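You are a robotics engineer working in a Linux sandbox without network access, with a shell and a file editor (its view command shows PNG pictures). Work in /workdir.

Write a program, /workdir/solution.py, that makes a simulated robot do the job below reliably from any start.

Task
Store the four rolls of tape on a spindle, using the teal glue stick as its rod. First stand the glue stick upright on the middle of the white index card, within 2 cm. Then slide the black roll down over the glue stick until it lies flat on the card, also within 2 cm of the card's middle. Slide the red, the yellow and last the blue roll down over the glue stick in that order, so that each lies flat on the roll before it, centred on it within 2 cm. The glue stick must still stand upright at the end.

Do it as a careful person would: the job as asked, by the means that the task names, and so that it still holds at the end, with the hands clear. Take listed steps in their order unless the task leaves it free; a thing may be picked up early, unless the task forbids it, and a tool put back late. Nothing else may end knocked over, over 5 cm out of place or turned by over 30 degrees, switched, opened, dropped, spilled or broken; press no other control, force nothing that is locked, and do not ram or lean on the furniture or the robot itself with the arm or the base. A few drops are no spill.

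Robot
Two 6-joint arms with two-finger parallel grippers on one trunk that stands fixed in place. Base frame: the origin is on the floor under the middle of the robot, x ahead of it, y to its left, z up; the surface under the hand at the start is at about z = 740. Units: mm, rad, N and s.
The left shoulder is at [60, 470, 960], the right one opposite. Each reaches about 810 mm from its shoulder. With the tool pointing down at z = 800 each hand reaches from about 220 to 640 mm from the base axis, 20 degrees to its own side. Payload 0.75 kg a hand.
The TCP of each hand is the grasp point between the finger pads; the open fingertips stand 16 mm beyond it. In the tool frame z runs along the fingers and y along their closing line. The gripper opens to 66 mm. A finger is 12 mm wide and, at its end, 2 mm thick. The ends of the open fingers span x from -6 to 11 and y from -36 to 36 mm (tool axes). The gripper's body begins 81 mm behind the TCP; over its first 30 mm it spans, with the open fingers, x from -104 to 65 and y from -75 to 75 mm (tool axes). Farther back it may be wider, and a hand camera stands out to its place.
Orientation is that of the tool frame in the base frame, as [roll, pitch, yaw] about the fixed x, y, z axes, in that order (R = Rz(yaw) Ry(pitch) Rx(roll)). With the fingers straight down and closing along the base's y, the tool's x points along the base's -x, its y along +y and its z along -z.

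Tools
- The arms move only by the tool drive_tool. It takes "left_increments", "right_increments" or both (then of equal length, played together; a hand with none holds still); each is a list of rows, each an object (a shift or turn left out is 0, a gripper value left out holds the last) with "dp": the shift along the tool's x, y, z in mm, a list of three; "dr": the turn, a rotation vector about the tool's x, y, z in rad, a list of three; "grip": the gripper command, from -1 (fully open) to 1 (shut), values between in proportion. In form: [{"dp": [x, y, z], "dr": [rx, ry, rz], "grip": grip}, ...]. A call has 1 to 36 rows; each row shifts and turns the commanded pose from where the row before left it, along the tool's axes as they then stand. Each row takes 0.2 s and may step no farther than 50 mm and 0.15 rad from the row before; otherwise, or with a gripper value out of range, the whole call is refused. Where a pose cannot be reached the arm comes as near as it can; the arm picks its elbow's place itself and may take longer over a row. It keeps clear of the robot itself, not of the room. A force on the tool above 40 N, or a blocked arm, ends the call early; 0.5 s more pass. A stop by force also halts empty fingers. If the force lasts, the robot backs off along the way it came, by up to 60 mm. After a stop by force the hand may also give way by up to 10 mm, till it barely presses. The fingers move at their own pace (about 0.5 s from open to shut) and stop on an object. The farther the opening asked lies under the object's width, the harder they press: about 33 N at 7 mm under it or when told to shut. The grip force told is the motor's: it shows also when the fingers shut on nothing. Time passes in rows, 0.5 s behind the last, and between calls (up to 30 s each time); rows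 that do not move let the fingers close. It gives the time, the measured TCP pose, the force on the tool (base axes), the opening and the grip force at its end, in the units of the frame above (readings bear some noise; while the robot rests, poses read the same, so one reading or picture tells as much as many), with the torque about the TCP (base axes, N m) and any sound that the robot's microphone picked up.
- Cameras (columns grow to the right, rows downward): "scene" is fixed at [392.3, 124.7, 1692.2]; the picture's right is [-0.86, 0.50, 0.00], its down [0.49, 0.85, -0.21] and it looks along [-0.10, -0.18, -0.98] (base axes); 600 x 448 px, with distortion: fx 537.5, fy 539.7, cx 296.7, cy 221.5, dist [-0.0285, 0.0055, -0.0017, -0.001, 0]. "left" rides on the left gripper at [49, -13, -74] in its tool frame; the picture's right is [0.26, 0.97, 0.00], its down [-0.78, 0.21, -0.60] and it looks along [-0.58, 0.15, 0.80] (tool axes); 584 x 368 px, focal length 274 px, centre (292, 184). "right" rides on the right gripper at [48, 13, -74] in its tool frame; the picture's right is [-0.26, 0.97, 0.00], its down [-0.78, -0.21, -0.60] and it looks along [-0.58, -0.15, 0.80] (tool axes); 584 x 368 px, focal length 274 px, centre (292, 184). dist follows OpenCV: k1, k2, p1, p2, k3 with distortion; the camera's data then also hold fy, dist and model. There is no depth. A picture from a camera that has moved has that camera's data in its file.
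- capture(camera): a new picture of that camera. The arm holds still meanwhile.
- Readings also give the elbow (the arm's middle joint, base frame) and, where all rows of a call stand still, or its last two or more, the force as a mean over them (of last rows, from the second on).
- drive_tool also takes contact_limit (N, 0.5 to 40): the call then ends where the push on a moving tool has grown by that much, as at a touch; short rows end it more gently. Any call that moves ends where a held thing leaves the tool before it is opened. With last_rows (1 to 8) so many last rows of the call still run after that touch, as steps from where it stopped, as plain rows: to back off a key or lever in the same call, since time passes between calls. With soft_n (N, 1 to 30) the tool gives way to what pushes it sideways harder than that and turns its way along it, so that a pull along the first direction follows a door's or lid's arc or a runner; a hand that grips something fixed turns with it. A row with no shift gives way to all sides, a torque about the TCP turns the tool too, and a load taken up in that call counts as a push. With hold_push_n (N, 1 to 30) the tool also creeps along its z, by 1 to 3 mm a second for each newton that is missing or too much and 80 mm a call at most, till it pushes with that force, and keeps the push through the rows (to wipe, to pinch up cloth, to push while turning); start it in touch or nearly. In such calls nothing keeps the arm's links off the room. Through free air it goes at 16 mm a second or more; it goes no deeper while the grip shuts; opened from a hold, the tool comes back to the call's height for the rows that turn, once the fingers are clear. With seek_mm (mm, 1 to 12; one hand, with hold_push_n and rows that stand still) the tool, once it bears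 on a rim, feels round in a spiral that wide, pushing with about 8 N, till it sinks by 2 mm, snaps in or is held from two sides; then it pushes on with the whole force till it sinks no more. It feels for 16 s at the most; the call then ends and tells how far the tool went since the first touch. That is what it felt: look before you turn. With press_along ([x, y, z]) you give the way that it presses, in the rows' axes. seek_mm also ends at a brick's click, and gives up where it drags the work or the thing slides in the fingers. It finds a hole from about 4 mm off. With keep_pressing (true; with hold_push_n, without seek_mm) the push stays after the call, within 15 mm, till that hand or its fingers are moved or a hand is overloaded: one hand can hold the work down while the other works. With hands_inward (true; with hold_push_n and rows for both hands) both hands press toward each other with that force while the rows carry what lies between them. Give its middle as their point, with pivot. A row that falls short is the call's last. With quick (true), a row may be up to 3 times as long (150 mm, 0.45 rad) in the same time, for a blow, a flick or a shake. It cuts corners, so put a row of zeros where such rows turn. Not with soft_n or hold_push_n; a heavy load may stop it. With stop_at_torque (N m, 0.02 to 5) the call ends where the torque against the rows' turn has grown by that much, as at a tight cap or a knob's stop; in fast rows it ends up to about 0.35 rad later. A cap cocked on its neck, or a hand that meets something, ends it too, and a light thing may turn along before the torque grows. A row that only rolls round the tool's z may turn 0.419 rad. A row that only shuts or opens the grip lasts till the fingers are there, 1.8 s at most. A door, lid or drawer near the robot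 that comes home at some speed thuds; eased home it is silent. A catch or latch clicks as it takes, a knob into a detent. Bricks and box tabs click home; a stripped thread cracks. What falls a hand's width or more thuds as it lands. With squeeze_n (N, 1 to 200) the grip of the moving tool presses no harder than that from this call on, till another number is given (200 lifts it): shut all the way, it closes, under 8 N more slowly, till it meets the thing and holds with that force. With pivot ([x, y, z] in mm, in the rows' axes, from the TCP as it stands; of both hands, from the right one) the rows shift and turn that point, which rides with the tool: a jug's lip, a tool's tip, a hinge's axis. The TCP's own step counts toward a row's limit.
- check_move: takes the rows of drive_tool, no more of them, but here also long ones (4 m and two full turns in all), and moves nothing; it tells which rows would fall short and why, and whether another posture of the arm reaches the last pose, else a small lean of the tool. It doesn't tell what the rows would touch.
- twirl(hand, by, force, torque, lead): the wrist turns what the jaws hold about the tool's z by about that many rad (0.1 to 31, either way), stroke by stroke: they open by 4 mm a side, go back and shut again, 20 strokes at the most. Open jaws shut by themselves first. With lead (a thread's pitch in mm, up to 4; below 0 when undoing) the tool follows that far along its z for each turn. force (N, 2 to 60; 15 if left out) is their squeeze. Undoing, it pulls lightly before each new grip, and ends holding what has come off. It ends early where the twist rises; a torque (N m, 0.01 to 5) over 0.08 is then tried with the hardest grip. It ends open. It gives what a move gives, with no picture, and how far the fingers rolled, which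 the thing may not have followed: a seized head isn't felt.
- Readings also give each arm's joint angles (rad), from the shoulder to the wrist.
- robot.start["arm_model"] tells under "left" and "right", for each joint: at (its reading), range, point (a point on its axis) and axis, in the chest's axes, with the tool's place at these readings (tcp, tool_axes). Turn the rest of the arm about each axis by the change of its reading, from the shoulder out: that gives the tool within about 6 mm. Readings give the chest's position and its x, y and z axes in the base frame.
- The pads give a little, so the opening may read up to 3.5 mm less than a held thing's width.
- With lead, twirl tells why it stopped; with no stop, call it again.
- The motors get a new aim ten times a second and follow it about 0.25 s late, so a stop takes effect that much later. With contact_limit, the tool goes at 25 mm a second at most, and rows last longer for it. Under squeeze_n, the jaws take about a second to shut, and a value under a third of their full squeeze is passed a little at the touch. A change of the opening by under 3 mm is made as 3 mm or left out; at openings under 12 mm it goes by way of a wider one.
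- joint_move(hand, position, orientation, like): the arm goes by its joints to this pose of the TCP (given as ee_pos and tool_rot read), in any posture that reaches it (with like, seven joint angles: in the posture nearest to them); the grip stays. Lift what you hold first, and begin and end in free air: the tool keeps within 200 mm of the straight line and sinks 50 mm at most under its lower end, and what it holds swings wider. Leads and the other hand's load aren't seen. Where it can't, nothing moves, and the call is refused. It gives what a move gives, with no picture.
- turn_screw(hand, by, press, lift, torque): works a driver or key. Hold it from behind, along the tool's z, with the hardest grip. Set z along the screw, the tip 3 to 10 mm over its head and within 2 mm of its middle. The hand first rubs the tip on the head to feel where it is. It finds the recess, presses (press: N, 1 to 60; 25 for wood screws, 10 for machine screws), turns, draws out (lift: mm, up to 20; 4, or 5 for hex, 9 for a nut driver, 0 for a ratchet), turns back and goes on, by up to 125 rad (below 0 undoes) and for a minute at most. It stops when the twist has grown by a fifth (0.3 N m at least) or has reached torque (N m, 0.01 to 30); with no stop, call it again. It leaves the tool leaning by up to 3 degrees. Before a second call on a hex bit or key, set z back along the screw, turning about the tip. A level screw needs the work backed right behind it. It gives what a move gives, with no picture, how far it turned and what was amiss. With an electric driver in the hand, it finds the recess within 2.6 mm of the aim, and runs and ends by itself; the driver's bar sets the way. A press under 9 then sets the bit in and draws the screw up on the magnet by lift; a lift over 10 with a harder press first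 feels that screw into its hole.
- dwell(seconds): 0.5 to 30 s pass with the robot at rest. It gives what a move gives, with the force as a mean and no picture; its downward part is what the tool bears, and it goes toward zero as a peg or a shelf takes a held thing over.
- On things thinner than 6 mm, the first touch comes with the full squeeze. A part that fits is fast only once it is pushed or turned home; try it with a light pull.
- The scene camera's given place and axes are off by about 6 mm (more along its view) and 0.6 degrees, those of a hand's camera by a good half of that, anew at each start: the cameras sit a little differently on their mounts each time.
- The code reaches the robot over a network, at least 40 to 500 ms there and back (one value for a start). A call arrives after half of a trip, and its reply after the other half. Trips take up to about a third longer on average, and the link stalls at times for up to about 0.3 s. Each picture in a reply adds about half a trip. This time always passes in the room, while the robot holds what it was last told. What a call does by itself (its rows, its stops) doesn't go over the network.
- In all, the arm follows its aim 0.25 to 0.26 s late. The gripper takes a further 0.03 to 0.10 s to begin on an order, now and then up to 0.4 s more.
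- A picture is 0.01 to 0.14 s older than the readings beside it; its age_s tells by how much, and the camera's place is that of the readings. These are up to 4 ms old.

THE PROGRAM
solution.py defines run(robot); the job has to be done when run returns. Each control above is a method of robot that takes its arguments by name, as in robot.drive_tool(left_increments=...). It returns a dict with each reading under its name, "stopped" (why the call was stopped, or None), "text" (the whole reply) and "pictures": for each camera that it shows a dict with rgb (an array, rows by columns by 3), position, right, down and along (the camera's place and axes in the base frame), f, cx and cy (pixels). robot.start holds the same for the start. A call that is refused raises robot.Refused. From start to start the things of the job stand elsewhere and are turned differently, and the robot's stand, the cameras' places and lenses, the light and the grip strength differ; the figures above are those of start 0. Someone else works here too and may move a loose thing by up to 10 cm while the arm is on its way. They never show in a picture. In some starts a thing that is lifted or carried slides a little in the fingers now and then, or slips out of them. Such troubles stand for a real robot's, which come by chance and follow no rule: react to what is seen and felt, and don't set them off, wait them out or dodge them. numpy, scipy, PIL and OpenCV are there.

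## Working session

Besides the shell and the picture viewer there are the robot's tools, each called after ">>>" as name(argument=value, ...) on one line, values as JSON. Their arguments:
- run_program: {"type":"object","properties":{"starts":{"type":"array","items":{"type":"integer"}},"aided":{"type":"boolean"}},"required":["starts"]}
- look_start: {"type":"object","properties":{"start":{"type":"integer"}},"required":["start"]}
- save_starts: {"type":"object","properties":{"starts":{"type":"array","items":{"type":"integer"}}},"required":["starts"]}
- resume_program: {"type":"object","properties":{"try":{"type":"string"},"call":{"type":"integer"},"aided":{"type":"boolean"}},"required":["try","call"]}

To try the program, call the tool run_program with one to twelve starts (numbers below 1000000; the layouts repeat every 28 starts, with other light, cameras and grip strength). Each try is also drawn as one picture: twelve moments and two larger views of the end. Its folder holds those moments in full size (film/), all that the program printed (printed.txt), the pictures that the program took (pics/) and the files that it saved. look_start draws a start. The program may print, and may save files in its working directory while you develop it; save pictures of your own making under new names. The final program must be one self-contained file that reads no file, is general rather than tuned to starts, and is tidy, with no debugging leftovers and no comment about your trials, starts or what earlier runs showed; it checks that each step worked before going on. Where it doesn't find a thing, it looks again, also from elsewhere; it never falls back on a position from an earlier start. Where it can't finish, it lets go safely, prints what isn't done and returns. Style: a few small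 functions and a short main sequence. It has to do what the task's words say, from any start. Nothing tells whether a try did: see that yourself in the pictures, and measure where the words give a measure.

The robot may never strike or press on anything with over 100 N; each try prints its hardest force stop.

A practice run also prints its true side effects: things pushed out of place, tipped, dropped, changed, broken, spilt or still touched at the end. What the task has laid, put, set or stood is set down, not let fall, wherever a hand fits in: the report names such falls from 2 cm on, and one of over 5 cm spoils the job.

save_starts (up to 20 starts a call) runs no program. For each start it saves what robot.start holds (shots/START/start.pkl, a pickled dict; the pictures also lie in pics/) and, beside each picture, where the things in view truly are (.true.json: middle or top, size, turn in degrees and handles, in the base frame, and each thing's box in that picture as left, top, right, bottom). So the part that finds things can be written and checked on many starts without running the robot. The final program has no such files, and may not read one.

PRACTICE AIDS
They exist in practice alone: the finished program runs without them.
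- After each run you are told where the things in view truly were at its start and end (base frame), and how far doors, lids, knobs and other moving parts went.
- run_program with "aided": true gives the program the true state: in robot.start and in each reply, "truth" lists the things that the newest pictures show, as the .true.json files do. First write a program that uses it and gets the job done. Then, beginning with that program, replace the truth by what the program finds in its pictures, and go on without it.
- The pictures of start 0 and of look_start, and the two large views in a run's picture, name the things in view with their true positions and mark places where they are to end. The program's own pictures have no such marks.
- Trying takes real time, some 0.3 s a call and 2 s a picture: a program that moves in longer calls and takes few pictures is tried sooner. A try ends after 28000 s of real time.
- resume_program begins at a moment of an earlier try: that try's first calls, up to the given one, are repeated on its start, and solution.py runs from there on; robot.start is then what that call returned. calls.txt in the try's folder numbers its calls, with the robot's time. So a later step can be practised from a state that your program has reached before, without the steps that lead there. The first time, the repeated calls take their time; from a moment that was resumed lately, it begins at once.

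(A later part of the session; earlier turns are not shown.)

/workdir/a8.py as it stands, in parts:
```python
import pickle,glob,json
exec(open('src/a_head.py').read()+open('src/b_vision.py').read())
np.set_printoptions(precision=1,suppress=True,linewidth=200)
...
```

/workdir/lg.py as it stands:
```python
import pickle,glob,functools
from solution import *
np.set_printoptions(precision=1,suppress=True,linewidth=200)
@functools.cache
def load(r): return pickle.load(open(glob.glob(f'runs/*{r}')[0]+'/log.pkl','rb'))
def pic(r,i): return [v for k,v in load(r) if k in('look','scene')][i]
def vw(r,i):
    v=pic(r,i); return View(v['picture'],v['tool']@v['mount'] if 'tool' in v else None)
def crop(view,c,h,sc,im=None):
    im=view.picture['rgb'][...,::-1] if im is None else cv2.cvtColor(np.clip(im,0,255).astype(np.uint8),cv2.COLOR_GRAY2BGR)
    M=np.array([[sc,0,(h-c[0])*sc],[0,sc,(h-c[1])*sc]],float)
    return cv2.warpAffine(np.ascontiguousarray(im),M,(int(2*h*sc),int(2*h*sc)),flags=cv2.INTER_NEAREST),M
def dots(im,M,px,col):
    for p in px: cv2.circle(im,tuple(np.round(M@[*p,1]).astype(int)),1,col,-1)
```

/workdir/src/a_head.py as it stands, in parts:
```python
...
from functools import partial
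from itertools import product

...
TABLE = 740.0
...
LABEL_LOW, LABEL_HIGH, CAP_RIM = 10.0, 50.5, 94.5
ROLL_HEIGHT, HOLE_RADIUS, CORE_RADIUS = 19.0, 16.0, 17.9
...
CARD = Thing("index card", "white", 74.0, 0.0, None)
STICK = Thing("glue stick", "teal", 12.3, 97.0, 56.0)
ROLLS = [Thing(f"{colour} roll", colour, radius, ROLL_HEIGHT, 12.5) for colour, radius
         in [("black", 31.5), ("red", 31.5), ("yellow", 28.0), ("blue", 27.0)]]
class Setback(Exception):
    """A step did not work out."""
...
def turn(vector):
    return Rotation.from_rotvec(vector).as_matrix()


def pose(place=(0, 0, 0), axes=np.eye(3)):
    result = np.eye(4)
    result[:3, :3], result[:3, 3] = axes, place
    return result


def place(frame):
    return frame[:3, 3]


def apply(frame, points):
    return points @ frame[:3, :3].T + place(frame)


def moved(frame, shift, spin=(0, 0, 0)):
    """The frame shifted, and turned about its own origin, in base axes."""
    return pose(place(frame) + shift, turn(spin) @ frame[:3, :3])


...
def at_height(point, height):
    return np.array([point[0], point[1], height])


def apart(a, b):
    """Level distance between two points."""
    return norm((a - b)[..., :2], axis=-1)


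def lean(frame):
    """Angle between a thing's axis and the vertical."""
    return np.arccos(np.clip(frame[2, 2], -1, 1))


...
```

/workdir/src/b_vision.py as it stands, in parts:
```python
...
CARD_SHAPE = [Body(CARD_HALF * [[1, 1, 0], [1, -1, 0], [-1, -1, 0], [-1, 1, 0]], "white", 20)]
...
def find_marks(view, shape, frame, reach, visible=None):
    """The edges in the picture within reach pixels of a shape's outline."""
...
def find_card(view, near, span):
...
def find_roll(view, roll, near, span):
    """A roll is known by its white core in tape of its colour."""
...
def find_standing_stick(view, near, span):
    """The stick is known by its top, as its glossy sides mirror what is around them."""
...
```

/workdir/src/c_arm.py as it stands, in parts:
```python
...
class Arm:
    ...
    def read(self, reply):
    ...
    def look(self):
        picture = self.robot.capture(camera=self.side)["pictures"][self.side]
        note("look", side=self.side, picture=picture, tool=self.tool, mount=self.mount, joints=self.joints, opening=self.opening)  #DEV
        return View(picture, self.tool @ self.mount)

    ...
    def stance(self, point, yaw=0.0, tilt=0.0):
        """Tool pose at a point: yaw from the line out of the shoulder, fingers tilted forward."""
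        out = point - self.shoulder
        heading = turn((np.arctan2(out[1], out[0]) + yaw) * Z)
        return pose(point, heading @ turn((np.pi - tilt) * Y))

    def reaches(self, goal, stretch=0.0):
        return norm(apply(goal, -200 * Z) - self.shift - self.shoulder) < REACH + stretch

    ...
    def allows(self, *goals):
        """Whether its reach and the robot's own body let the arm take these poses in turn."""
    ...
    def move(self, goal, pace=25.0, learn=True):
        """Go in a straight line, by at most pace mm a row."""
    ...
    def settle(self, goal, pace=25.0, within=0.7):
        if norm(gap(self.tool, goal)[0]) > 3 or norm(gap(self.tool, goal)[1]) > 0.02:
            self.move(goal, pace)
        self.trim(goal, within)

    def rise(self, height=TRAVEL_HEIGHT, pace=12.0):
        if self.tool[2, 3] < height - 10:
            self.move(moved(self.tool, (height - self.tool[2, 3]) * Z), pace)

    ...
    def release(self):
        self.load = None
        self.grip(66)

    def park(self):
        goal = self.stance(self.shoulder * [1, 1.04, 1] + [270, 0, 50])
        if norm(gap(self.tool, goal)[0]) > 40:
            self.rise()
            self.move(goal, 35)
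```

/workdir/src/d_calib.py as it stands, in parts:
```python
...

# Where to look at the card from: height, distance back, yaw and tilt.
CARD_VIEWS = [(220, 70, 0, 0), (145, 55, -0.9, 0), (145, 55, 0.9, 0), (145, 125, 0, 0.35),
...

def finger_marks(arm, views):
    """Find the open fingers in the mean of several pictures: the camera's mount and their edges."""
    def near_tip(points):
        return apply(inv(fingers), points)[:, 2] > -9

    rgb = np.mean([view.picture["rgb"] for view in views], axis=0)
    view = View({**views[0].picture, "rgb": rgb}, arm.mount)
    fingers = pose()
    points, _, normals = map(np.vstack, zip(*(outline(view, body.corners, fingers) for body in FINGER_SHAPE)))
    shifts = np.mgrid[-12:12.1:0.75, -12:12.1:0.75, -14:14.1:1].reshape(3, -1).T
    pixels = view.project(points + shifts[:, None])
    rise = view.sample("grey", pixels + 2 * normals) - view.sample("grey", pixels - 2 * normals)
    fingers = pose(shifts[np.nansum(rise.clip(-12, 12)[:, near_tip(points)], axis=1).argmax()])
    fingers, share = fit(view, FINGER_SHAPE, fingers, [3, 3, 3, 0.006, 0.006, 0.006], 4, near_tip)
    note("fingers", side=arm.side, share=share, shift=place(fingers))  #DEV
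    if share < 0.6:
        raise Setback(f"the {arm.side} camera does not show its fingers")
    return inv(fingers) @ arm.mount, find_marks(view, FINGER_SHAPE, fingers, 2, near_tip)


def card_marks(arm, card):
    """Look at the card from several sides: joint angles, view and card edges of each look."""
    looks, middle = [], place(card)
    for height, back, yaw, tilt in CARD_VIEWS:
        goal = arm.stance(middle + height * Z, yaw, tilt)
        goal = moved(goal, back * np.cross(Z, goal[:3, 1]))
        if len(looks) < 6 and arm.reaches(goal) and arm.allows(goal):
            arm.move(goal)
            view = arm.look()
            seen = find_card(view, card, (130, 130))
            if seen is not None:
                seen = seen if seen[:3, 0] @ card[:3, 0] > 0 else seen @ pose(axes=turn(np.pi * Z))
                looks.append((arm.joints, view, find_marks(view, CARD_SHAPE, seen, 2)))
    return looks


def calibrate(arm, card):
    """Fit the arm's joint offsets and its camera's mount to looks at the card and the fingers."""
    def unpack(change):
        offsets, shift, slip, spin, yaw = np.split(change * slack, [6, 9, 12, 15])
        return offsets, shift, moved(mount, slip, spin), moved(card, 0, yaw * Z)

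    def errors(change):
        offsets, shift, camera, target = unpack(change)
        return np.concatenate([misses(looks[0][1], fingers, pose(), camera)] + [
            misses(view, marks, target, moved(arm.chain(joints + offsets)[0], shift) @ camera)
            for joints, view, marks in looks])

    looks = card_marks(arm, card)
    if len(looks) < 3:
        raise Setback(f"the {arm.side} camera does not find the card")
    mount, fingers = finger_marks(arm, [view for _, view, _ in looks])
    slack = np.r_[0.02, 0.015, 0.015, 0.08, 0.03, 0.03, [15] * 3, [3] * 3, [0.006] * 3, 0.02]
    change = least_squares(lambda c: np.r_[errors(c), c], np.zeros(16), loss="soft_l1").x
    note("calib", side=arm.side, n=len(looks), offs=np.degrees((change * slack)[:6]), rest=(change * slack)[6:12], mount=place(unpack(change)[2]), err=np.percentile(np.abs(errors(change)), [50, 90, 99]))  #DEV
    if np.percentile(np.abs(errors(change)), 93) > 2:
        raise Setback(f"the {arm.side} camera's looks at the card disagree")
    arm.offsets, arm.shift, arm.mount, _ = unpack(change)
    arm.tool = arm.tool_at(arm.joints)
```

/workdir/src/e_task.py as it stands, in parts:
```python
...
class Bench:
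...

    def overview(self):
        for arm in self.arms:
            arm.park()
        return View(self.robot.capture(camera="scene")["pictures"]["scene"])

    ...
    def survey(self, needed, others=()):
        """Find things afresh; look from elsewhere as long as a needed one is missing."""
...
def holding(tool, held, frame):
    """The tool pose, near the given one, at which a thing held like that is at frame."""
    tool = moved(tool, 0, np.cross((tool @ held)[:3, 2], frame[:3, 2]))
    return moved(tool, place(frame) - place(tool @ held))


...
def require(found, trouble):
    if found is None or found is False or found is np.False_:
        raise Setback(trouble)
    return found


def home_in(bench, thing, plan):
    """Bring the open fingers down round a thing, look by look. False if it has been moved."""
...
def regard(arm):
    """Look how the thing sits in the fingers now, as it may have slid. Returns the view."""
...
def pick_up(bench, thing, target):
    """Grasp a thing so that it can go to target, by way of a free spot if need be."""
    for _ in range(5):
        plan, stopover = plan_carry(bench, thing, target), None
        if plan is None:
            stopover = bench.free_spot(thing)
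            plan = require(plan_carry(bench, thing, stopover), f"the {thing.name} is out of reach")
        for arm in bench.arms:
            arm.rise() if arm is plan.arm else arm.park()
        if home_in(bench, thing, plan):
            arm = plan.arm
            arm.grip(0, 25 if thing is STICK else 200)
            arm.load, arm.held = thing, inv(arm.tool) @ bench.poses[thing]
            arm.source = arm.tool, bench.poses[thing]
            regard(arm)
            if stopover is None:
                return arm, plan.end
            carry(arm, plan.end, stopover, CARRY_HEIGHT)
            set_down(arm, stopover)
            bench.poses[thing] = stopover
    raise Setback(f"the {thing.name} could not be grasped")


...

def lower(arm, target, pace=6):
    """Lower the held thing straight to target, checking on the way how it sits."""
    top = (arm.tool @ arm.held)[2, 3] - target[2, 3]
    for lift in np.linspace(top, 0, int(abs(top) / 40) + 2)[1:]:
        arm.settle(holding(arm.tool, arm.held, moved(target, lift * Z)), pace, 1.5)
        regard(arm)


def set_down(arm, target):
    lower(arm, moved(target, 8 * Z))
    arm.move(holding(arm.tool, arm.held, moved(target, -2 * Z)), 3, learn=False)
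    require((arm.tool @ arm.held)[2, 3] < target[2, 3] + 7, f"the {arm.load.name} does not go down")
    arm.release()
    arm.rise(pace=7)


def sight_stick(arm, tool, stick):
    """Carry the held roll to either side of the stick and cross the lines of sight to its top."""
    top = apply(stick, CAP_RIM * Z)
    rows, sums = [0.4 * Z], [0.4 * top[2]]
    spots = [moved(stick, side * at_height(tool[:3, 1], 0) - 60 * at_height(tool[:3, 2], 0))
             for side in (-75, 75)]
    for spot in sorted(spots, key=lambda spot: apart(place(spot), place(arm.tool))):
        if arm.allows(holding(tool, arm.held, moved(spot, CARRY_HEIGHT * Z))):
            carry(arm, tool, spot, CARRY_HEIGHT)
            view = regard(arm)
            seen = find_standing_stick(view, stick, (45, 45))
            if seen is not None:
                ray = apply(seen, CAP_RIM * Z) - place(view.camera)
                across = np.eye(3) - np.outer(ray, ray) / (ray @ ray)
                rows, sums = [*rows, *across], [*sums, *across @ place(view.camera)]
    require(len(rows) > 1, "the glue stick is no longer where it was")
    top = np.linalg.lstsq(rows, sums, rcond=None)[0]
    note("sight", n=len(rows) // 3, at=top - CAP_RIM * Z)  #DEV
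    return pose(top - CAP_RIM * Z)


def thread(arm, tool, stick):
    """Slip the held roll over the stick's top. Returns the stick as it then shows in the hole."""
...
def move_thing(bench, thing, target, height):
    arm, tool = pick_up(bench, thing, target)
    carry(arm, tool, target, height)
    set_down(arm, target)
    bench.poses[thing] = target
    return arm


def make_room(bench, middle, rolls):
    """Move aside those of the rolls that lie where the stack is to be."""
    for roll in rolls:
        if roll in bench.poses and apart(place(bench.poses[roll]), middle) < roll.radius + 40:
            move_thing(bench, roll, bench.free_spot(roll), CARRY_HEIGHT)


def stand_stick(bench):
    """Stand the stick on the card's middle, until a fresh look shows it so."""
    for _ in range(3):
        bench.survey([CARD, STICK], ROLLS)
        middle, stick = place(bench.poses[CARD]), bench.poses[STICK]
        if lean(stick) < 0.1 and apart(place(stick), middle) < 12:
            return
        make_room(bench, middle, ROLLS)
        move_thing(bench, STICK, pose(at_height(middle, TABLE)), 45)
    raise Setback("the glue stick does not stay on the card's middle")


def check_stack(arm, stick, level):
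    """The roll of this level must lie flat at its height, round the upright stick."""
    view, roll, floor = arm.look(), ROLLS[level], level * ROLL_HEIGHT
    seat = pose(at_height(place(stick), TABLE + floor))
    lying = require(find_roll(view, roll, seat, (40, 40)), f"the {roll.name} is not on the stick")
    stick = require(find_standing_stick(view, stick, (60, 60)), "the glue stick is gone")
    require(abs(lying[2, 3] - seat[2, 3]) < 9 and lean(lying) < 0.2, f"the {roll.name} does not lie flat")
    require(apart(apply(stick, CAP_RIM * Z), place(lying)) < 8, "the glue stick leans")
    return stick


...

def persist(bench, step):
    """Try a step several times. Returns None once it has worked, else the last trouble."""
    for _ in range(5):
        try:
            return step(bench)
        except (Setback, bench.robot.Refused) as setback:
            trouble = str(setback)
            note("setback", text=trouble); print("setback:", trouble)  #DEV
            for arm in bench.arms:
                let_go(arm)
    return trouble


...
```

```bash
cd /workdir; python3 show.py 009_start5 truth,look,scene,fingers,card 72 125| cut -c1-160 | grep -vE "c (red|yellow|blue)" | tail -42; python3 show.py 009_start6 truth,look,scene,fingers,card,move,held,heldstick | grep -E -B0 "plan|sight|entry|setback|check|call|grip" | cut -c1-160;  python3 show.py 009_start6 truth,look,scene,fingers,card | grep -B4 setback
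```

```text
97 sight #29 n 2 at [298.7 24.9 739.6]
98 move l [297. 25. 887.5] err [ 1.4 0.2 -1.5] F -0.7 w 61.4 t 273.1
99 move l [298.3 24.9 863.1] err [0.1 0.3 0.9] F 1.5 w 61.4 t 276.5
100 roll #30 c black at [298.6 24.6 841.7] axis [0.2 0. ] score 0.91 share 1.0
100 held #30 at [ 6.1 0.1 20.5] axis [-17.2 0.1]
101 move l [298. 27. 835.6] err [ 0.4 -1.8 0.8] F 0.1 w 61.4 t 281.1
102 move l [298.2 24.6 836.4] err [ 0.2 0.6 -0.3] F -1.8 w 61.4 t 283.1
103 roll #31 c black at [298.7 24.1 815. ] axis [-0.3 0.4] score 0.87 share 1.0
103 held #31 at [ 6. 0.1 20.6] axis [-17.2 0.2]
103 stick #31 at [298.8 24.9 739.6] score 0.97 share 0.88
103 entry #31 off [0.2 0.8]
104 move l [297.3 26. 802.3] err [ 1.1 -0.8 0.7] F -1.9 w 61.4 t 287.4
105 roll #32 c black at [297.7 25.6 780.8] axis [-0. 0.] score 0.49 share 0.7
105 held #32 at [ 5.9 0.1 20.6] axis [-16.9 0. ]
106 move l [299.9 25.4 769.1] err [-1.5 -0.2 0.4] F -1.0 w 61.4 t 291.6
107 move l [300.2 25.9 769.2] err [-1.8 -0.7 -0.3] F -2.9 w 61.4 t 293.6
108 move l [299.4 25.1 769.9] err [-0.9 0.1 -0.8] F -2.5 w 61.4 t 295.6
109 roll #33 c black at [299.8 24.7 748.4] axis [-0.2 0.2] score 0.29 share 0.68
109 held #33 at [ 5.7 0.1 20.7] axis [-16.5 0.1]
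110 move l [300.1 22.4 763.4] err [-1.6 2.9 -4. ] F 3.2 w 61.4 t 299.4
111 grip [300.2 22.3 763.5] F 2.0 w 66.0 t 301.7
112 move l [298.6 20.3 888.4] err [1.5 2. 1.6] F -5.5 w 66.0 t 309.3
113 roll #34 c black at [312.3 10. 721. ] axis [ 3.9 -3.5] score 0.11 share 0.48
113 stick #34 at [299.2 23.8 739.6] score 0.99 share 1.0
113 setback #34 text the black roll does not lie flat
114 grip [ 328.8 -487. 1008.6] F 0.4 w 66.0 t 311.2
115 grip [298.8 20.2 889.3] F -5.0 w 66.0 t 312.4
116 move l [ 332. 485.9 1010. ] err [-1.9 2.7 0.1] F -3.1 w 66.0 t 319.8
117 roll #35 c black at [299. 21. 740.] score 0.24
117 stick #35 at [297.9 24.8 740. ] score 0.96 share 1.0
118 roll #36 c black at [299. 21. 740.] score 0.25
118 stick #36 at [297.9 24.7 740. ] score 0.96 share 1.0
119 move r [339.5 -89.8 970.9] err [ 0.5 -0.2 -0.9] F -2.4 w 66.0 t 331.3
120 roll #37 c black at [299.6 22.6 741.2] axis [ 0.7 -1.9] score 0.48 share 0.69
120 setback #37 text the black roll is out of reach
121 grip [339.3 -89.1 971.3] F -1.0 w 66.0 t 339.4
122 grip [ 332.8 486.3 1011.7] F -1.2 w 66.0 t 340.6
123 move r [ 329.6 -487.2 1008.2] err [ 0.5 -1.9 1.9] F 0.1 w 66.0 t 347.6
124 roll #38 c black at [299. 21. 740.] score 0.25
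124 stick #38 at [297.7 24.9 740. ] score 0.95 share 1.0
125 roll #39 c black at [299. 21. 740.] score 0.24
125 stick #39 at [297.8 24.8 740. ] score 0.96 share 1.0
46 plan #14 thing glue stick side left cost 0.89 tilt 0.0 checks 2 clear 22.0 q0 [ 0.7 0.6 1.5 -0. 1. 0.7] q1 [ 1. 0.6 1.6 -0. 1. -0.2]
--
54 grip [425.5 140.1 806.3] F 2.1 w 23.7 t 148.0
61 grip [326.2 86.4 806.9] F 0.6 w 65.9 t 165.5
--
68 plan #22 thing black roll side left cost 1.65 tilt 11.46 checks 2 clear 60.75 q0 [ 1. 1. 1. -0. 1. -0.1] q1 [ 0.9 0.6 1.8 0. 0.5 -0.2]
--
73 setback #24 text the black roll is no longer where it was
74 grip [ 330. -488.1 1010.5] F 0.2 w 65.9 t 204.1
75 grip [364.1 -55.5 802.6] F 1.4 w 65.9 t 205.2
--
82 plan #26 thing black roll side left cost 0.71 tilt 0.0 checks 2 clear 24.47 q0 [ 1. 0.9 1.1 -0. 1.1 -0.4] q1 [ 1. 0.7 1.6 -0. 0.9 -0.2]
--
94 grip [350.8 -10.9 758.4] F -0.3 w 61.1 t 256.9
--
102 sight #32 n 2 at [326.1 87.6 739.8]
--
107 entry #34 off [ 0.1 -0.9]
--
115 grip [328.6 83.4 762. ] F 2.6 w 65.9 t 302.1
--
121 plan #38 thing red roll side right cost 2.09 tilt 17.19 checks 2 clear 100.0 q0 [0.5 0.7 1.5 0.1 0.6 0. ] q1 [1.1 1. 1. 0. 0.9 0.2]
--
132 grip [ 537.7 -211.5 758.1] F 1.3 w 61.7 t 347.9
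--
140 sight #44 n 2 at [327.1 90.3 738.8]
--
151 entry #46 off [-0.5 -0. ]
--
157 grip [327.3 90.5 778.5] F 0.6 w 65.9 t 400.2
--
163 check right hand would fall short: row 4 (row 4: the arm would meet the robot's body; short by 50.0 mm and 0.0 rad; no clear posture rea
164 check right hand would fall short: row 4 (row 4: the arm would meet the robot's body; short by 47.0 mm and 0.0 rad; no clear posture rea
165 check right hand would fall short: row 4 (row 4: the arm would meet the robot's body; short by 44.0 mm and 0.0 rad; no clear posture rea
166 check right hand would fall short: row 4 (row 4: the arm would meet the robot's body; short by 38.0 mm and 0.0 rad; no clear posture rea
167 check right hand would fall short: row 4 (row 4: the arm would meet the robot's body; short by 4.0 mm and 0.0 rad; no clear posture reac
168 check right hand would fall short: row 4 (row 4: the arm would meet the robot's body; short by 22.0 mm and 0.0 rad; no clear posture rea
170 plan #50 thing yellow roll side right cost 2.22 tilt 17.19 checks 8 clear 100.0 q0 [ 0.9 0.4 2.2 0.6 0.4 -1.4] q1 [1.1 1. 0.9 0. 0.9 0.2]
--
178 grip [ 243.3 -151.8 759.2] F -0.4 w 54.6 t 444.9
--
186 sight #56 n 2 at [327.1 90.3 738.9]
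--
192 entry #58 off [-1. -0.4]
--
196 grip [328.1 92.5 803.6] F 3.4 w 65.9 t 486.0
--
203 plan #61 thing blue roll side left cost 0.55 tilt 0.0 checks 2 clear 27.56 q0 [ 0.7 0.5 2. -0. 0.7 -0.4] q1 [ 1. 0.7 1.6 -0. 0.9 -0.2]
--
212 grip [351.7 199.9 761.6] F -0.4 w 52.5 t 527.0
--
220 sight #67 n 2 at [326.4 87.4 739.6]
--
226 entry #69 off [ 0.3 -0.9]
--
230 grip [328.7 84.3 818.4] F 2.1 w 65.5 t 562.8
70 move l [358.9 -40.6 878.4] err [-0.6 0.4 -0.1] F 1.5 w 65.9 t 198.2
71 roll #23 c black at [366.6 -58.5 736.8] axis [ 0.3 -0.4] score 0.91 share 1.0
72 move l [364.2 -55.3 802.7] err [ 0.4 0.4 -1. ] F 1.2 w 65.9 t 202.4
73 roll #24 c black at [ 465.1 -100.2 738. ] axis [-0.3 4.4] score 0.16 share 0.2
73 setback #24 text the black roll is no longer where it was
```

```bash
cd /workdir && cat > t9.py <<'E'
from lg import *
import sys
for r in sys.argv[1:]:
    T=None;o=[]
    for k,v in load(r):
        if k=='call' and v['truth']: T=v['truth']
        if k=='plan': print(' '.join(o)); o=[v['thing'],v['side']]
        if k=='sight': o.append('S%.1f'%(v['at'][2]-740))
        if k=='roll' and v.get('share',0)>.5:
            c=[t for t in T if 'tape' in t['name']]
            if c:
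                t=min(c,key=lambda t:norm((np.array(t['centre'])-v['at']-9.5*Z)*[.3,.3,1])); o.append('%d:%+.1f'%(t['centre'][2]-749.5,v['at'][2]+9.5-t['centre'][2]))
    print(' '.join(o))
E
python3 t9.py 009_start5 009_start6 008_start0 008_start4 | head -24
```

```text
glue stick left
black roll left 0:-1.7 0:-2.0 0:-2.1 0:-2.7 143:-0.5 142:-0.0 S-0.4 102:-0.8 75:-0.5 41:-0.7 9:-1.1 0:+0.7 0:+0.7 0:+1.2 0:+0.5

glue stick left
black roll left 0:-2.7
black roll left 0:-2.5 0:-2.6 0:-2.3 0:-2.6 143:-1.7 141:-1.7 S-0.2 104:-1.8 77:-1.9 43:-1.6 9:-2.1 0:-0.9
red roll right 0:-2.8 0:-3.7 0:-3.5 0:-4.5 141:-2.3 143:-2.8 S-1.2 102:-2.8 76:-3.3 54:-3.1 28:-2.9 19:-2.6
yellow roll right 0:-2.5 0:-3.8 0:-3.5 0:-4.5 141:-3.3 143:-2.7 S-1.1 104:-2.6 76:-3.0 45:-2.8 38:-2.7
blue roll left 0:+0.7 0:+0.3 0:+0.2 0:-0.9 138:-0.9 141:-1.7 S-0.4 104:-2.1 76:-1.4 66:-1.4 57:-1.2
0:+0.5 0:+0.5 0:+0.5 0:+0.5
glue stick left 0:+0.5 0:+0.5 0:+0.5 0:+0.5
glue stick left 0:+0.5 0:+0.5 0:+0.5 0:+0.5 0:+0.5 0:+0.5 0:+0.5 0:+0.5 0:+0.5 0:+0.5 0:+0.5 0:+0.5
black roll right 0:-2.0 0:-2.2 0:-2.4 0:-2.7 0:-3.7 128:-2.6 140:-2.4 125:-0.7 107:-1.2 107:-1.2 87:-1.4 62:-1.4 33:-1.9 0:+0.5 0:+0.5 0:+0.5 0:+0.5 0:+0.5 0:+0.5 0:+0.5 0:+0.5
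black roll right 0:-1.8 0:-2.5 0:-2.4 0:-2.6 0:-2.6 133:-2.4 140:-0.9 126:-1.2 108:-1.5 108:-1.5 87:-1.3 57:-0.8 36:-1.9 0:+0.5 0:+0.5 0:+0.5 0:+0.5 0:+0.5 0:+0.5 0:+0.5 0:+0.5
black roll right 0:-2.2 0:-2.6 0:-2.4 0:-2.4 0:-3.3 0:+0.5 0:+0.5 0:+0.5 0:+0.5
glue stick left 0:+0.5 0:+0.5 0:+0.5 0:+0.5
glue stick left 0:+0.5 0:+0.5 0:+0.5 0:+0.5 0:+0.5 0:+0.5 0:+0.5 0:+0.5
black roll right 0:-2.3 0:-2.3 0:-2.5 0:-2.5 0:-3.4 134:-3.3 141:-1.7 125:-1.4 107:-1.4 107:-1.4 85:-1.6 58:-1.2 33:-1.5 0:+0.5 0:+0.5 0:+0.5 0:+0.5
glue stick left 0:+0.5 0:+0.5 0:+0.5 0:+0.5
glue stick left 0:+0.5 0:+0.5 0:+0.5 0:+0.5
glue stick left
0:+0.5 0:+0.5 0:+0.5 0:+0.5
glue stick left 0:+0.5 0:+0.5 0:+0.5 0:+0.5 0:+0.5 0:+0.5 0:+0.5 0:+0.5 0:+0.5 0:+0.5 0:+0.5 0:+0.5
```

```bash
cd /workdir && python3 - <<'E'
def rep(a,b,new):
    global s
    i=s.index(a); j=s.index(b,i) if b else len(s); s=s[:i]+new+s[j:]
s=open('src/d_calib.py').read()
rep("# Where to look","def finger_marks",'''# Where to look at a spot from: height, distance back, yaw and tilt.
VANTAGES = [(220, 70, 0, 0), (145, 55, -0.9, 0), (145, 55, 0.9, 0), (145, 125, 0, 0.35),
            (145, 25, 0, -0.15), (220, 160, 0, 0.3), (160, 95, -0.6, 0.2), (160, 95, 0.6, 0.2)]


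def looks_at(arm, spot):
    """Views of a spot on the table from one side after another."""
    for height, back, yaw, tilt in VANTAGES:
        goal = arm.stance(at_height(spot, TABLE + height), yaw, tilt)
        goal = moved(goal, back * np.cross(Z, goal[:3, 1]))
        if arm.reaches(goal) and arm.allows(goal):
            arm.move(goal)
            yield arm.look()


''')
rep("def card_marks","def calibrate",'''def card_marks(arm, card):
    """Joint angles, view and card edges of each look that shows the card."""
    for view in looks_at(arm, place(card)):
        seen = find_card(view, card, (130, 130))
        if seen is not None:
            seen = seen if seen[:3, 0] @ card[:3, 0] > 0 else seen @ pose(axes=turn(np.pi * Z))
            yield arm.joints, view, find_marks(view, CARD_SHAPE, seen, 2)


''')
s=s.replace("looks = card_marks(arm, card)","looks = list(islice(card_marks(arm, card), 6))")
open('src/d_calib.py','w').write(s)
s=open('src/a_head.py').read().replace("import product","import islice, product"); open('src/a_head.py','w').write(s)

s=open('src/e_task.py').read()
rep("def lower","def sight_stick",'''def set_down(arm, target):
    """Lower the held thing to target, looking how it sits on the way, and let go of it there."""
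    height = (arm.tool @ arm.held)[2, 3] - target[2, 3]
    for lift in np.linspace(height, 9, int(abs(height) / 50) + 2)[1:]:
        arm.settle(holding(arm.tool, arm.held, moved(target, lift * Z)), 6, 1.5)
        regard(arm)
    down = holding(arm.tool, arm.held, target)
    arm.settle(down, 3, 1.0)
    arm.move(moved(down, -3 * Z), 3, learn=False)
    arm.release()
    arm.rise(pace=7)


''')
rep("def check_stack","def persist",'''def tops_stack(bench, level):
    """Whether the roll of this level lies flat at its height round the stick, by a close look."""
    roll, stick = ROLLS[level], bench.poses[STICK]
    seat = pose(at_height(place(stick), TABLE + level * ROLL_HEIGHT))
    arm = bench.use(min(bench.arms, key=lambda arm: apart(place(arm.tool), place(stick))))
    for view in islice(looks_at(arm, place(stick)), 3):
        lying, top = find_roll(view, roll, seat, (70, 70)), find_standing_stick(view, stick, (70, 70))
        if lying is None or top is None or abs(lying[2, 3] - seat[2, 3]) > 9 or lean(lying) > 0.2:
            continue
        if apart(place(top), place(lying)) > 9:
            right_stick(bench, pose(at_height(place(lying), TABLE)), apply(top, CAP_RIM * Z))
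            raise Setback("the glue stick leaned")
        return True
    return False


def right_stick(bench, foot, top):
    """Set the stick upright again where it leans in the rolls."""
    axis = (top - place(foot)) / norm(top - place(foot))
    bench.poses = {CARD: bench.poses[CARD], STICK: moved(foot, 0, np.cross(Z, axis))}
    set_down(pick_up(bench, STICK, foot)[0], foot)


def stack_roll(bench, level):
    """Slide a roll down over the stick, unless it has got there already."""
    roll = ROLLS[level]
    bench.survey([CARD, STICK], ROLLS[level:])
    if roll not in bench.poses or bench.between(roll, STICK) < 40:
        if tops_stack(bench, level):
            return
        bench.survey([CARD, STICK, roll], ROLLS[level:])
    if level == 0 and not stick_stands(bench):
        stand_stick(bench)
        bench.survey([CARD, STICK, roll], ROLLS)
    stick = bench.poses[STICK]
    arm, tool = pick_up(bench, roll, pose(at_height(place(stick), TABLE)))
    stick = thread(arm, tool, sight_stick(arm, tool, stick))
    set_down(arm, moved(stick, level * ROLL_HEIGHT * Z))
    require(tops_stack(bench, level), f"the {roll.name} does not lie flat round the glue stick")


''')
rep("def stand_stick","def tops_stack",'''def stick_stands(bench):
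    return lean(bench.poses[STICK]) < 0.1 and bench.between(STICK, CARD) < 12


def stand_stick(bench):
    """Stand the stick on the card's middle, unless it has got there already."""
    bench.survey([CARD, STICK], ROLLS)
    if not stick_stands(bench):
        middle = at_height(place(bench.poses[CARD]), TABLE)
        make_room(bench, middle)
        move_thing(bench, STICK, pose(middle), 45)
        bench.survey([CARD, STICK])
        require(stick_stands(bench), "the glue stick does not stand on the card's middle")


''')
s=s.replace('''def make_room(bench, middle, rolls):
    """Move aside those of the rolls that lie where the stack is to be."""
    for roll in rolls:''','''def make_room(bench, middle):
    """Move aside any roll that lies where the stack is to be."""
    for roll in ROLLS:''').replace('''    bench.poses[thing] = target
    return arm
''','''    bench.poses[thing] = target
''')
s=s.replace('''    def overview(self):
        for arm in self.arms:
            arm.park()
''','''    def use(self, chosen):
        """Get the arms but the chosen one out of the way."""
        for arm in self.arms:
            if arm is not chosen:
                arm.park()
        return chosen

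    def between(self, one, other):
        return apart(place(self.poses[one]), place(self.poses[other]))

    def overview(self):
        self.use(None)
''')
s=s.replace('''        for arm in bench.arms:
            arm.rise() if arm is plan.arm else arm.park()
        if home_in(bench, thing, plan):
            arm = plan.arm
''','''        arm = bench.use(plan.arm)
        arm.rise()
        if home_in(bench, thing, plan):
''')
s=s.replace('''    for _ in range(5):
        try:''','''    for _ in range(6):
        try:''')
open('src/e_task.py','w').write(s)
E
./build.sh; cat > rep.py <<'E'
"""compact per-run report"""
from lg import *
import sys
for d in sorted(sum([glob.glob(f'runs/{a}*') for a in sys.argv[1:]],[])):
    try: L=pickle.load(open(d+'/log.pkl','rb'))
    except Exception: continue
    o=[];n=-1;held=None;F=0;sh=[];cal=[];c=0;tool=None
    for k,v in L:
        if k in('look','scene'): n+=1
        if k=='call':
            c=v['n']
            if v['text']: o.append('<%d %s>'%(c,v['text'][0][-90:][:60]))
        if k=='move': F=max(F,v['push']); tool=v['tool']
        if k=='calib': cal.append('%d/%.1f'%(v['n'],v['err'][2]))
        if k=='plan': o.append('| %s %s t%d c%d'%(v['thing'].split()[0],v['side'][0],v['tilt'],v['clear'])); held=None
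        if k=='held':
            h=np.r_[v['at'],v['axis']]
            if held is not None and (norm((h-held)[:3])>1.6 or norm((h-held)[3:])>2.5): o.append('slide#%d z%d %s'%(n,tool[2,3]-740,(h-held).round(0).astype(int)))
            held=h
        if k=='sight' and v['n']<2: o.append('1sight')
        if k=='entry': o.append('e%.1f'%norm(v['off']))
        if k=='setback': o.append('!!c%d#%d z%d %s'%(c,n,tool[2,3]-740,v['text']))
    print(d[5:],'cal',*cal,'Fmax',F,'pics',n,' '.join(' '.join(o).split()))
E
python3 rep.py 009
```

```text
993 solution.py
009_start5 cal 6/0.6 6/0.6 Fmax 5.3 pics 47 | glue l t0 c22 | black l t17 c54 e0.8 !!c113#34 z148 the black roll does not lie flat !!c120#37 z230 the black roll is out of reach !!c127#40 z232 the black roll is out of reach !!c134#43 z231 the black roll is out of reach !!c141#46 z231 the black roll is out of reach
009_start6 cal 5/0.7 6/0.6 Fmax 4.7 pics 72 | glue l t0 c22 | black l t11 c60 !!c73#24 z62 the black roll is no longer where it was | black l t0 c24 e0.9 | red r t17 c100 e0.5 | yellow r t17 c100 e1.1 | blue l t0 c27 e0.9
```

>>> run_program(starts=[7,8,9,10,11,12], aided=true)

```text
start 7: the program ran to its end; ended at 768 s after 324 calls; force stops 3, the hardest at 40 N; side effects: none; picture: runs/010_start7/film.png
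truly, at the start (base frame, mm): glue stick middle [420.0, 150.0, 781.0], turned -90.0 degrees; index card middle [296.0, 72.0, 740.0], turned 91.0 degrees; insulating tape roll middle [442.0, -31.0, 749.0], turned -94.0 degrees; insulating tape roll middle [404.0, -249.0, 749.0], turned -46.0 degrees; insulating tape roll middle [285.0, -65.0, 749.0], turned 138.0 degrees; insulating tape roll middle [279.0, 237.0, 749.0], turned -169.0 degrees; glue stick cap middle [420.0, 150.0, 820.0], turned -90.0 degrees; large gear wheel middle [545.0, 209.0, 825.0], turned -90.0 degrees; large gear wheel middle [541.0, 255.0, 825.0], turned -90.0 degrees; kitchen scale tare button middle [528.0, -71.0, 759.0], slid to -0.0 (shut 0.0, open 2.0); large gear wheel middle [573.0, 234.0, 825.0], turned -90.0 degrees; five-hole strut middle [546.0, 325.0, 826.0], turned 10.0 degrees; five-hole strut middle [545.0, 341.0, 826.0], turned 7.0 degrees; kitchen scale middle [610.0, -10.0, 749.0], turned -86.0 degrees; square axle middle [679.0, 222.0, 831.0], turned 47.0 degrees; bent strut middle [678.0, 220.0, 826.0], turned 125.0 degrees
truly, at the end (base frame, mm): index card middle [296.0, 72.0, 740.0], turned 91.0 degrees; insulating tape roll middle [297.0, 73.0, 750.0], turned -79.0 degrees; insulating tape roll middle [298.0, 72.0, 769.0], turned -15.0 degrees; insulating tape roll middle [297.0, 71.0, 788.0], turned 75.0 degrees; insulating tape roll middle [298.0, 71.0, 807.0], turned 176.0 degrees; plastic bag middle [534.0, 476.0, 886.0]; five-hole strut middle [544.0, 357.0, 826.0], turned 4.0 degrees; five-hole strut middle [545.0, 341.0, 826.0], turned 7.0 degrees; five-hole strut middle [546.0, 325.0, 826.0], turned 10.0 degrees; dust cloth middle [543.0, -426.0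, 741.0], its own corners [[447.0, -332.0, 741.0], [445.0, -519.0, 742.0], [632.0, -513.0, 744.0], [634.0, -326.0, 743.0]], 95% lying open; sorting tray middle [627.0, 372.0, 840.0], turned -86.0 degrees; large gear wheel middle [541.0, 255.0, 825.0], turned -90.0 degrees; parts tub middle [627.0, 372.0, 805.0], turned -86.0 degrees; bent strut middle [642.0, 339.0, 836.0], turned 91.0 degrees; three-hole strut middle [645.0, 333.0, 834.0], turned -154.0 degrees; large gear wheel middle [573.0, 234.0, 825.0], turned -90.0 degrees
truly, parts that move: kitchen scale tare button slides from 0 (shut) to 2 (open) mm: -0 at the start, -0 to -0 on the way, -0 at the end
setback: the right arm was stopped on its way
setback: the right arm was stopped on its way
setback: the right arm was stopped on its way

start 8: the program ran to its end; ended at 638 s after 254 calls; force stops 0; side effects: none; picture: runs/010_start8/film.png
truly, at the start (base frame, mm): glue stick middle [420.0, 100.0, 781.0], turned -90.0 degrees; index card middle [310.0, 50.0, 740.0], turned 0.0 degrees; insulating tape roll middle [422.0, -113.0, 749.0], turned -50.0 degrees; insulating tape roll middle [508.0, -303.0, 749.0], turned -36.0 degrees; insulating tape roll middle [251.0, -227.0, 749.0], turned -37.0 degrees; insulating tape roll middle [391.0, 169.0, 749.0], turned -36.0 degrees; glue stick cap middle [420.0, 100.0, 820.0], turned -90.0 degrees; large gear wheel middle [545.0, 159.0, 825.0], turned -90.0 degrees; large gear wheel middle [541.0, 205.0, 825.0], turned -90.0 degrees; large gear wheel middle [573.0, 184.0, 825.0], turned -90.0 degrees; five-hole strut middle [546.0, 275.0, 826.0], turned 10.0 degrees; five-hole strut middle [545.0, 291.0, 826.0], turned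 7.0 degrees; five-hole strut middle [544.0, 307.0, 826.0], turned 4.0 degrees; kitchen scale tare button middle [528.0, -121.0, 759.0], slid to -0.0 (shut 0.0, open 2.0); three-hole strut middle [620.0, 286.0, 826.0], turned 103.0 degrees; square axle middle [679.0, 172.0, 831.0], turned 47.0 degrees
truly, at the end (base frame, mm): index card middle [310.0, 50.0, 740.0], turned 0.0 degrees; insulating tape roll middle [310.0, 53.0, 750.0], turned -14.0 degrees; insulating tape roll middle [309.0, 53.0, 769.0], turned 68.0 degrees; insulating tape roll middle [310.0, 54.0, 788.0], turned -21.0 degrees; insulating tape roll middle [310.0, 52.0, 807.0], turned 84.0 degrees; plastic bag middle [534.0, 426.0, 886.0]; large gear wheel middle [522.0, 465.0, 825.0], turned -90.0 degrees; five-hole strut middle [544.0, 307.0, 826.0], turned 4.0 degrees; dust cloth middle [543.0, -476.0, 741.0], its own corners [[447.0, -382.0, 741.0], [445.0, -569.0, 742.0], [632.0, -563.0, 744.0], [634.0, -376.0, 743.0]], 95% lying open; small model wheel middle [625.0, 447.0, 831.0], turned -90.0 degrees; five-hole strut middle [545.0, 291.0, 826.0], turned 7.0 degrees; five-hole strut middle [546.0, 275.0, 826.0], turned 10.0 degrees; three-hole strut middle [652.0, 444.0, 826.0], turned -86.0 degrees; sorting tray middle [627.0, 322.0, 840.0], turned -86.0 degrees; square axle middle [626.0, 299.0, 828.0], turned 121.0 degrees; parts tub middle [627.0, 322.0, 805.0], turned -86.0 degrees
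truly, parts that move: kitchen scale tare button slides from 0 (shut) to 2 (open) mm: -0 at the start, -0 to -0 on the way, -0 at the end; computer power button slides from 0 (shut) to 2 (open) mm: -0 at the start, -0 to -0 on the way, -0 at the end

start 9: the program ran to its end; ended at 584 s after 251 calls; force stops 0; side effects: none; picture: runs/010_start9/film.png
truly, at the start (base frame, mm): glue stick middle [420.0, 100.0, 781.0], turned -90.0 degrees; index card middle [399.0, -32.0, 740.0], turned 12.0 degrees; insulating tape roll middle [399.0, -133.0, 749.0], turned 78.0 degrees; insulating tape roll middle [484.0, -268.0, 749.0], turned 52.0 degrees; insulating tape roll middle [311.0, -164.0, 749.0], turned -81.0 degrees; insulating tape roll middle [257.0, 42.0, 749.0], turned -24.0 degrees; glue stick cap middle [420.0, 100.0, 820.0], turned -90.0 degrees; large gear wheel middle [545.0, 159.0, 825.0], turned -90.0 degrees; kitchen scale tare button middle [528.0, -121.0, 759.0], slid to -0.0 (shut 0.0, open 2.0); large gear wheel middle [541.0, 205.0, 825.0], turned -90.0 degrees; large gear wheel middle [573.0, 184.0, 825.0], turned -90.0 degrees; kitchen scale middle [610.0, -60.0, 749.0], turned -86.0 degrees; dust cloth middle [543.0, -476.0, 741.0], its own corners [[447.0, -382.0, 741.0], [445.0, -569.0, 742.0], [632.0, -563.0, 744.0], [634.0, -376.0, 743.0]], 95% lying open; bent strut middle [642.0, 289.0, 836.0], turned 91.0 degrees; bent strut middle [680.0, 271.0, 837.0], turned -75.0 degrees; four-hole strut middle [707.0, 209.0, 831.0], turned -59.0 degrees
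truly, at the end (base frame, mm): glue stick middle [400.0, -32.0, 781.0], turned -156.0 degrees; index card middle [399.0, -32.0, 740.0], turned 12.0 degrees; insulating tape roll middle [401.0, -31.0, 750.0], turned 78.0 degrees; insulating tape roll middle [401.0, -31.0, 769.0], turned 61.0 degrees; insulating tape roll middle [401.0, -31.0, 788.0], turned -81.0 degrees; insulating tape roll middle [401.0, -31.0, 807.0], turned -55.0 degrees; dust cloth middle [543.0, -476.0, 741.0], its own corners [[447.0, -382.0, 741.0], [445.0, -569.0, 742.0], [632.0, -563.0, 744.0], [634.0, -376.0, 743.0]], 95% lying open; sorting tray middle [627.0, 322.0, 840.0], turned -86.0 degrees; parts tub middle [627.0, 322.0, 805.0], turned -86.0 degrees; large gear wheel middle [541.0, 205.0, 825.0], turned -90.0 degrees; large gear wheel middle [573.0, 184.0, 825.0], turned -90.0 degrees; large gear wheel middle [545.0, 159.0, 825.0], turned -90.0 degrees
truly, parts that move: kitchen scale tare button slides from 0 (shut) to 2 (open) mm: -0 at the start, -0 to -0 on the way, -0 at the end; computer power button slides from 0 (shut) to 2 (open) mm: -0 at the start, -0 to -0 on the way, -0 at the end
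setback: the right arm was stopped on its way

start 10: the program ran to its end; ended at 581 s after 245 calls; force stops 0; side effects: none; picture: runs/010_start10/film.png
truly, at the start (base frame, mm): glue stick middle [420.0, 50.0, 781.0], turned -90.0 degrees; index card middle [406.0, -42.0, 740.0], turned -180.0 degrees; insulating tape roll middle [434.0, -142.0, 749.0], turned 98.0 degrees; insulating tape roll middle [337.0, -381.0, 749.0], turned -135.0 degrees; insulating tape roll middle [256.0, -177.0, 749.0], turned -29.0 degrees; insulating tape roll middle [290.0, 49.0, 749.0], turned 85.0 degrees; glue stick cap middle [420.0, 50.0, 820.0], turned -90.0 degrees; dust cloth middle [543.0, -526.0, 741.0], its own corners [[447.0, -432.0, 741.0], [446.0, -619.0, 742.0], [632.0, -613.0, 744.0], [634.0, -426.0, 743.0]], 95% lying open; kitchen scale tare button middle [528.0, -171.0, 759.0], slid to -0.0 (shut 0.0, open 2.0); large gear wheel middle [573.0, 134.0, 825.0], turned -90.0 degrees; rubber stamp middle [740.0, -410.0, 779.0], turned -80.0 degrees; five-hole strut middle [546.0, 225.0, 826.0], turned 10.0 degrees; five-hole strut middle [545.0, 241.0, 826.0], turned 7.0 degrees; kitchen scale middle [610.0, -110.0, 749.0], turned -86.0 degrees; five-hole strut middle [544.0, 257.0, 826.0], turned 4.0 degrees; desktop computer middle [807.0, -550.0, 875.0], turned -90.0 degrees
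truly, at the end (base frame, mm): glue stick middle [408.0, -42.0, 781.0], turned -136.0 degrees; index card middle [406.0, -42.0, 740.0], turned -180.0 degrees; insulating tape roll middle [408.0, -43.0, 750.0], turned 128.0 degrees; insulating tape roll middle [408.0, -42.0, 769.0], turned -56.0 degrees; insulating tape roll middle [408.0, -42.0, 788.0], turned 1.0 degrees; insulating tape roll middle [408.0, -42.0, 807.0], turned 115.0 degrees; dust cloth middle [543.0, -526.0, 741.0], its own corners [[447.0, -432.0, 741.0], [446.0, -619.0, 742.0], [632.0, -613.0, 744.0], [634.0, -426.0, 743.0]], 95% lying open; sorting tray middle [627.0, 272.0, 840.0], turned -86.0 degrees; parts tub middle [627.0, 272.0, 805.0], turned -86.0 degrees
truly, parts that move: kitchen scale tare button slides from 0 (shut) to 2 (open) mm: -0 at the start, -0 to -0 on the way, -0 at the end; computer power button slides from 0 (shut) to 2 (open) mm: -0 at the start, -0 to -0 on the way, -0 at the end

start 11: the program ran to its end; ended at 527 s after 244 calls; force stops 0; side effects: none; picture: runs/010_start11/film.png
truly, at the start (base frame, mm): glue stick middle [420.0, 150.0, 781.0], turned -90.0 degrees; index card middle [266.0, 29.0, 740.0], turned 25.0 degrees; insulating tape roll middle [419.0, -70.0, 749.0], turned 163.0 degrees; insulating tape roll middle [379.0, -187.0, 749.0], turned 4.0 degrees; insulating tape roll middle [311.0, -99.0, 749.0], turned -124.0 degrees; insulating tape roll middle [235.0, 163.0, 749.0], turned 37.0 degrees; glue stick cap middle [420.0, 150.0, 820.0], turned -90.0 degrees; large gear wheel middle [545.0, 209.0, 825.0], turned -90.0 degrees; large gear wheel middle [541.0, 255.0, 825.0], turned -90.0 degrees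; large gear wheel middle [573.0, 234.0, 825.0], turned -90.0 degrees; kitchen scale tare button middle [528.0, -71.0, 759.0], slid to -0.0 (shut 0.0, open 2.0); five-hole strut middle [546.0, 325.0, 826.0], turned 10.0 degrees; five-hole strut middle [545.0, 341.0, 826.0], turned 7.0 degrees; five-hole strut middle [544.0, 357.0, 826.0], turned 4.0 degrees; square axle middle [679.0, 222.0, 831.0], turned 47.0 degrees; joining pin middle [653.0, 303.0, 832.0], turned 106.0 degrees
truly, at the end (base frame, mm): index card middle [266.0, 29.0, 740.0], turned 25.0 degrees; insulating tape roll middle [267.0, 28.0, 750.0], turned -167.0 degrees; insulating tape roll middle [267.0, 29.0, 769.0], turned 31.0 degrees; insulating tape roll middle [268.0, 30.0, 788.0], turned -120.0 degrees; insulating tape roll middle [267.0, 29.0, 807.0], turned 135.0 degrees; plastic bag middle [534.0, 476.0, 886.0]; five-hole strut middle [544.0, 357.0, 826.0], turned 4.0 degrees; five-hole strut middle [545.0, 341.0, 826.0], turned 7.0 degrees; five-hole strut middle [546.0, 325.0, 826.0], turned 10.0 degrees; computer power button middle [649.0, -450.0, 970.0], slid to -0.0 (shut 0.0, open 2.0); dust cloth middle [543.0, -426.0, 741.0], its own corners [[447.0, -332.0, 741.0], [446.0, -519.0, 742.0], [632.0, -513.0, 744.0], [634.0, -326.0, 743.0]], 95% lying open; sorting tray middle [627.0, 372.0, 840.0], turned -86.0 degrees; large gear wheel middle [541.0, 255.0, 825.0], turned -90.0 degrees; parts tub middle [627.0, 372.0, 805.0], turned -86.0 degrees; bent strut middle [642.0, 339.0, 836.0], turned 91.0 degrees; three-hole strut middle [645.0, 333.0, 834.0], turned -154.0 degrees
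truly, parts that move: kitchen scale tare button slides from 0 (shut) to 2 (open) mm: -0 at the start, -0 to -0 on the way, -0 at the end; computer power button slides from 0 (shut) to 2 (open) mm: -0 at the start, -0 to -0 on the way, -0 at the end

start 12: the program ran to its end; ended at 589 s after 233 calls; force stops 0; side effects: none; picture: runs/010_start12/film.png
truly, at the start (base frame, mm): glue stick middle [420.0, 150.0, 781.0], turned -90.0 degrees; index card middle [296.0, 0.0, 740.0], turned 84.0 degrees; insulating tape roll middle [442.0, 1.0, 749.0], turned 171.0 degrees; insulating tape roll middle [514.0, -265.0, 749.0], turned -105.0 degrees; insulating tape roll middle [351.0, -250.0, 749.0], turned -73.0 degrees; insulating tape roll middle [347.0, 156.0, 749.0], turned 99.0 degrees; glue stick cap middle [420.0, 150.0, 820.0], turned -90.0 degrees; large gear wheel middle [545.0, 209.0, 825.0], turned -90.0 degrees; large gear wheel middle [541.0, 255.0, 825.0], turned -90.0 degrees; large gear wheel middle [573.0, 234.0, 825.0], turned -90.0 degrees; five-hole strut middle [546.0, 325.0, 826.0], turned 10.0 degrees; five-hole strut middle [545.0, 341.0, 826.0], turned 7.0 degrees; five-hole strut middle [544.0, 357.0, 826.0], turned 4.0 degrees; kitchen scale middle [610.0, -10.0, 749.0], turned -86.0 degrees; dust cloth middle [543.0, -426.0, 741.0], its own corners [[447.0, -332.0, 741.0], [445.0, -519.0, 742.0], [632.0, -513.0, 744.0], [634.0, -326.0, 743.0]], 95% lying open; square axle middle [679.0, 222.0, 831.0], turned 47.0 degrees
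truly, at the end (base frame, mm): index card middle [296.0, 0.0, 740.0], turned 84.0 degrees; insulating tape roll middle [298.0, -1.0, 750.0], turned 157.0 degrees; insulating tape roll middle [298.0, 2.0, 769.0], turned -75.0 degrees; insulating tape roll middle [298.0, 1.0, 788.0], turned -58.0 degrees; insulating tape roll middle [298.0, 0.0, 807.0], turned 84.0 degrees; plastic bag middle [534.0, 476.0, 886.0]; five-hole strut middle [544.0, 357.0, 826.0], turned 4.0 degrees; five-hole strut middle [545.0, 341.0, 826.0], turned 7.0 degrees; five-hole strut middle [546.0, 325.0, 826.0], turned 10.0 degrees; computer power button middle [649.0, -450.0, 970.0], slid to -0.0 (shut 0.0, open 2.0); small model wheel middle [625.0, 497.0, 831.0], turned -90.0 degrees; dust cloth middle [543.0, -426.0, 741.0], its own corners [[447.0, -332.0, 741.0], [445.0, -519.0, 742.0], [632.0, -513.0, 744.0], [634.0, -326.0, 743.0]], 95% lying open; sorting tray middle [627.0, 372.0, 840.0], turned -86.0 degrees; large gear wheel middle [541.0, 255.0, 825.0], turned -90.0 degrees; square axle middle [626.0, 349.0, 828.0], turned 121.0 degrees; parts tub middle [627.0, 372.0, 805.0], turned -86.0 degrees
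truly, parts that move: kitchen scale tare button slides from 0 (shut) to 2 (open) mm: -0 at the start, -0 to -0 on the way, -0 at the end; computer power button slides from 0 (shut) to 2 (open) mm: -0 at the start, -0 to -0 on the way, -0 at the end
```

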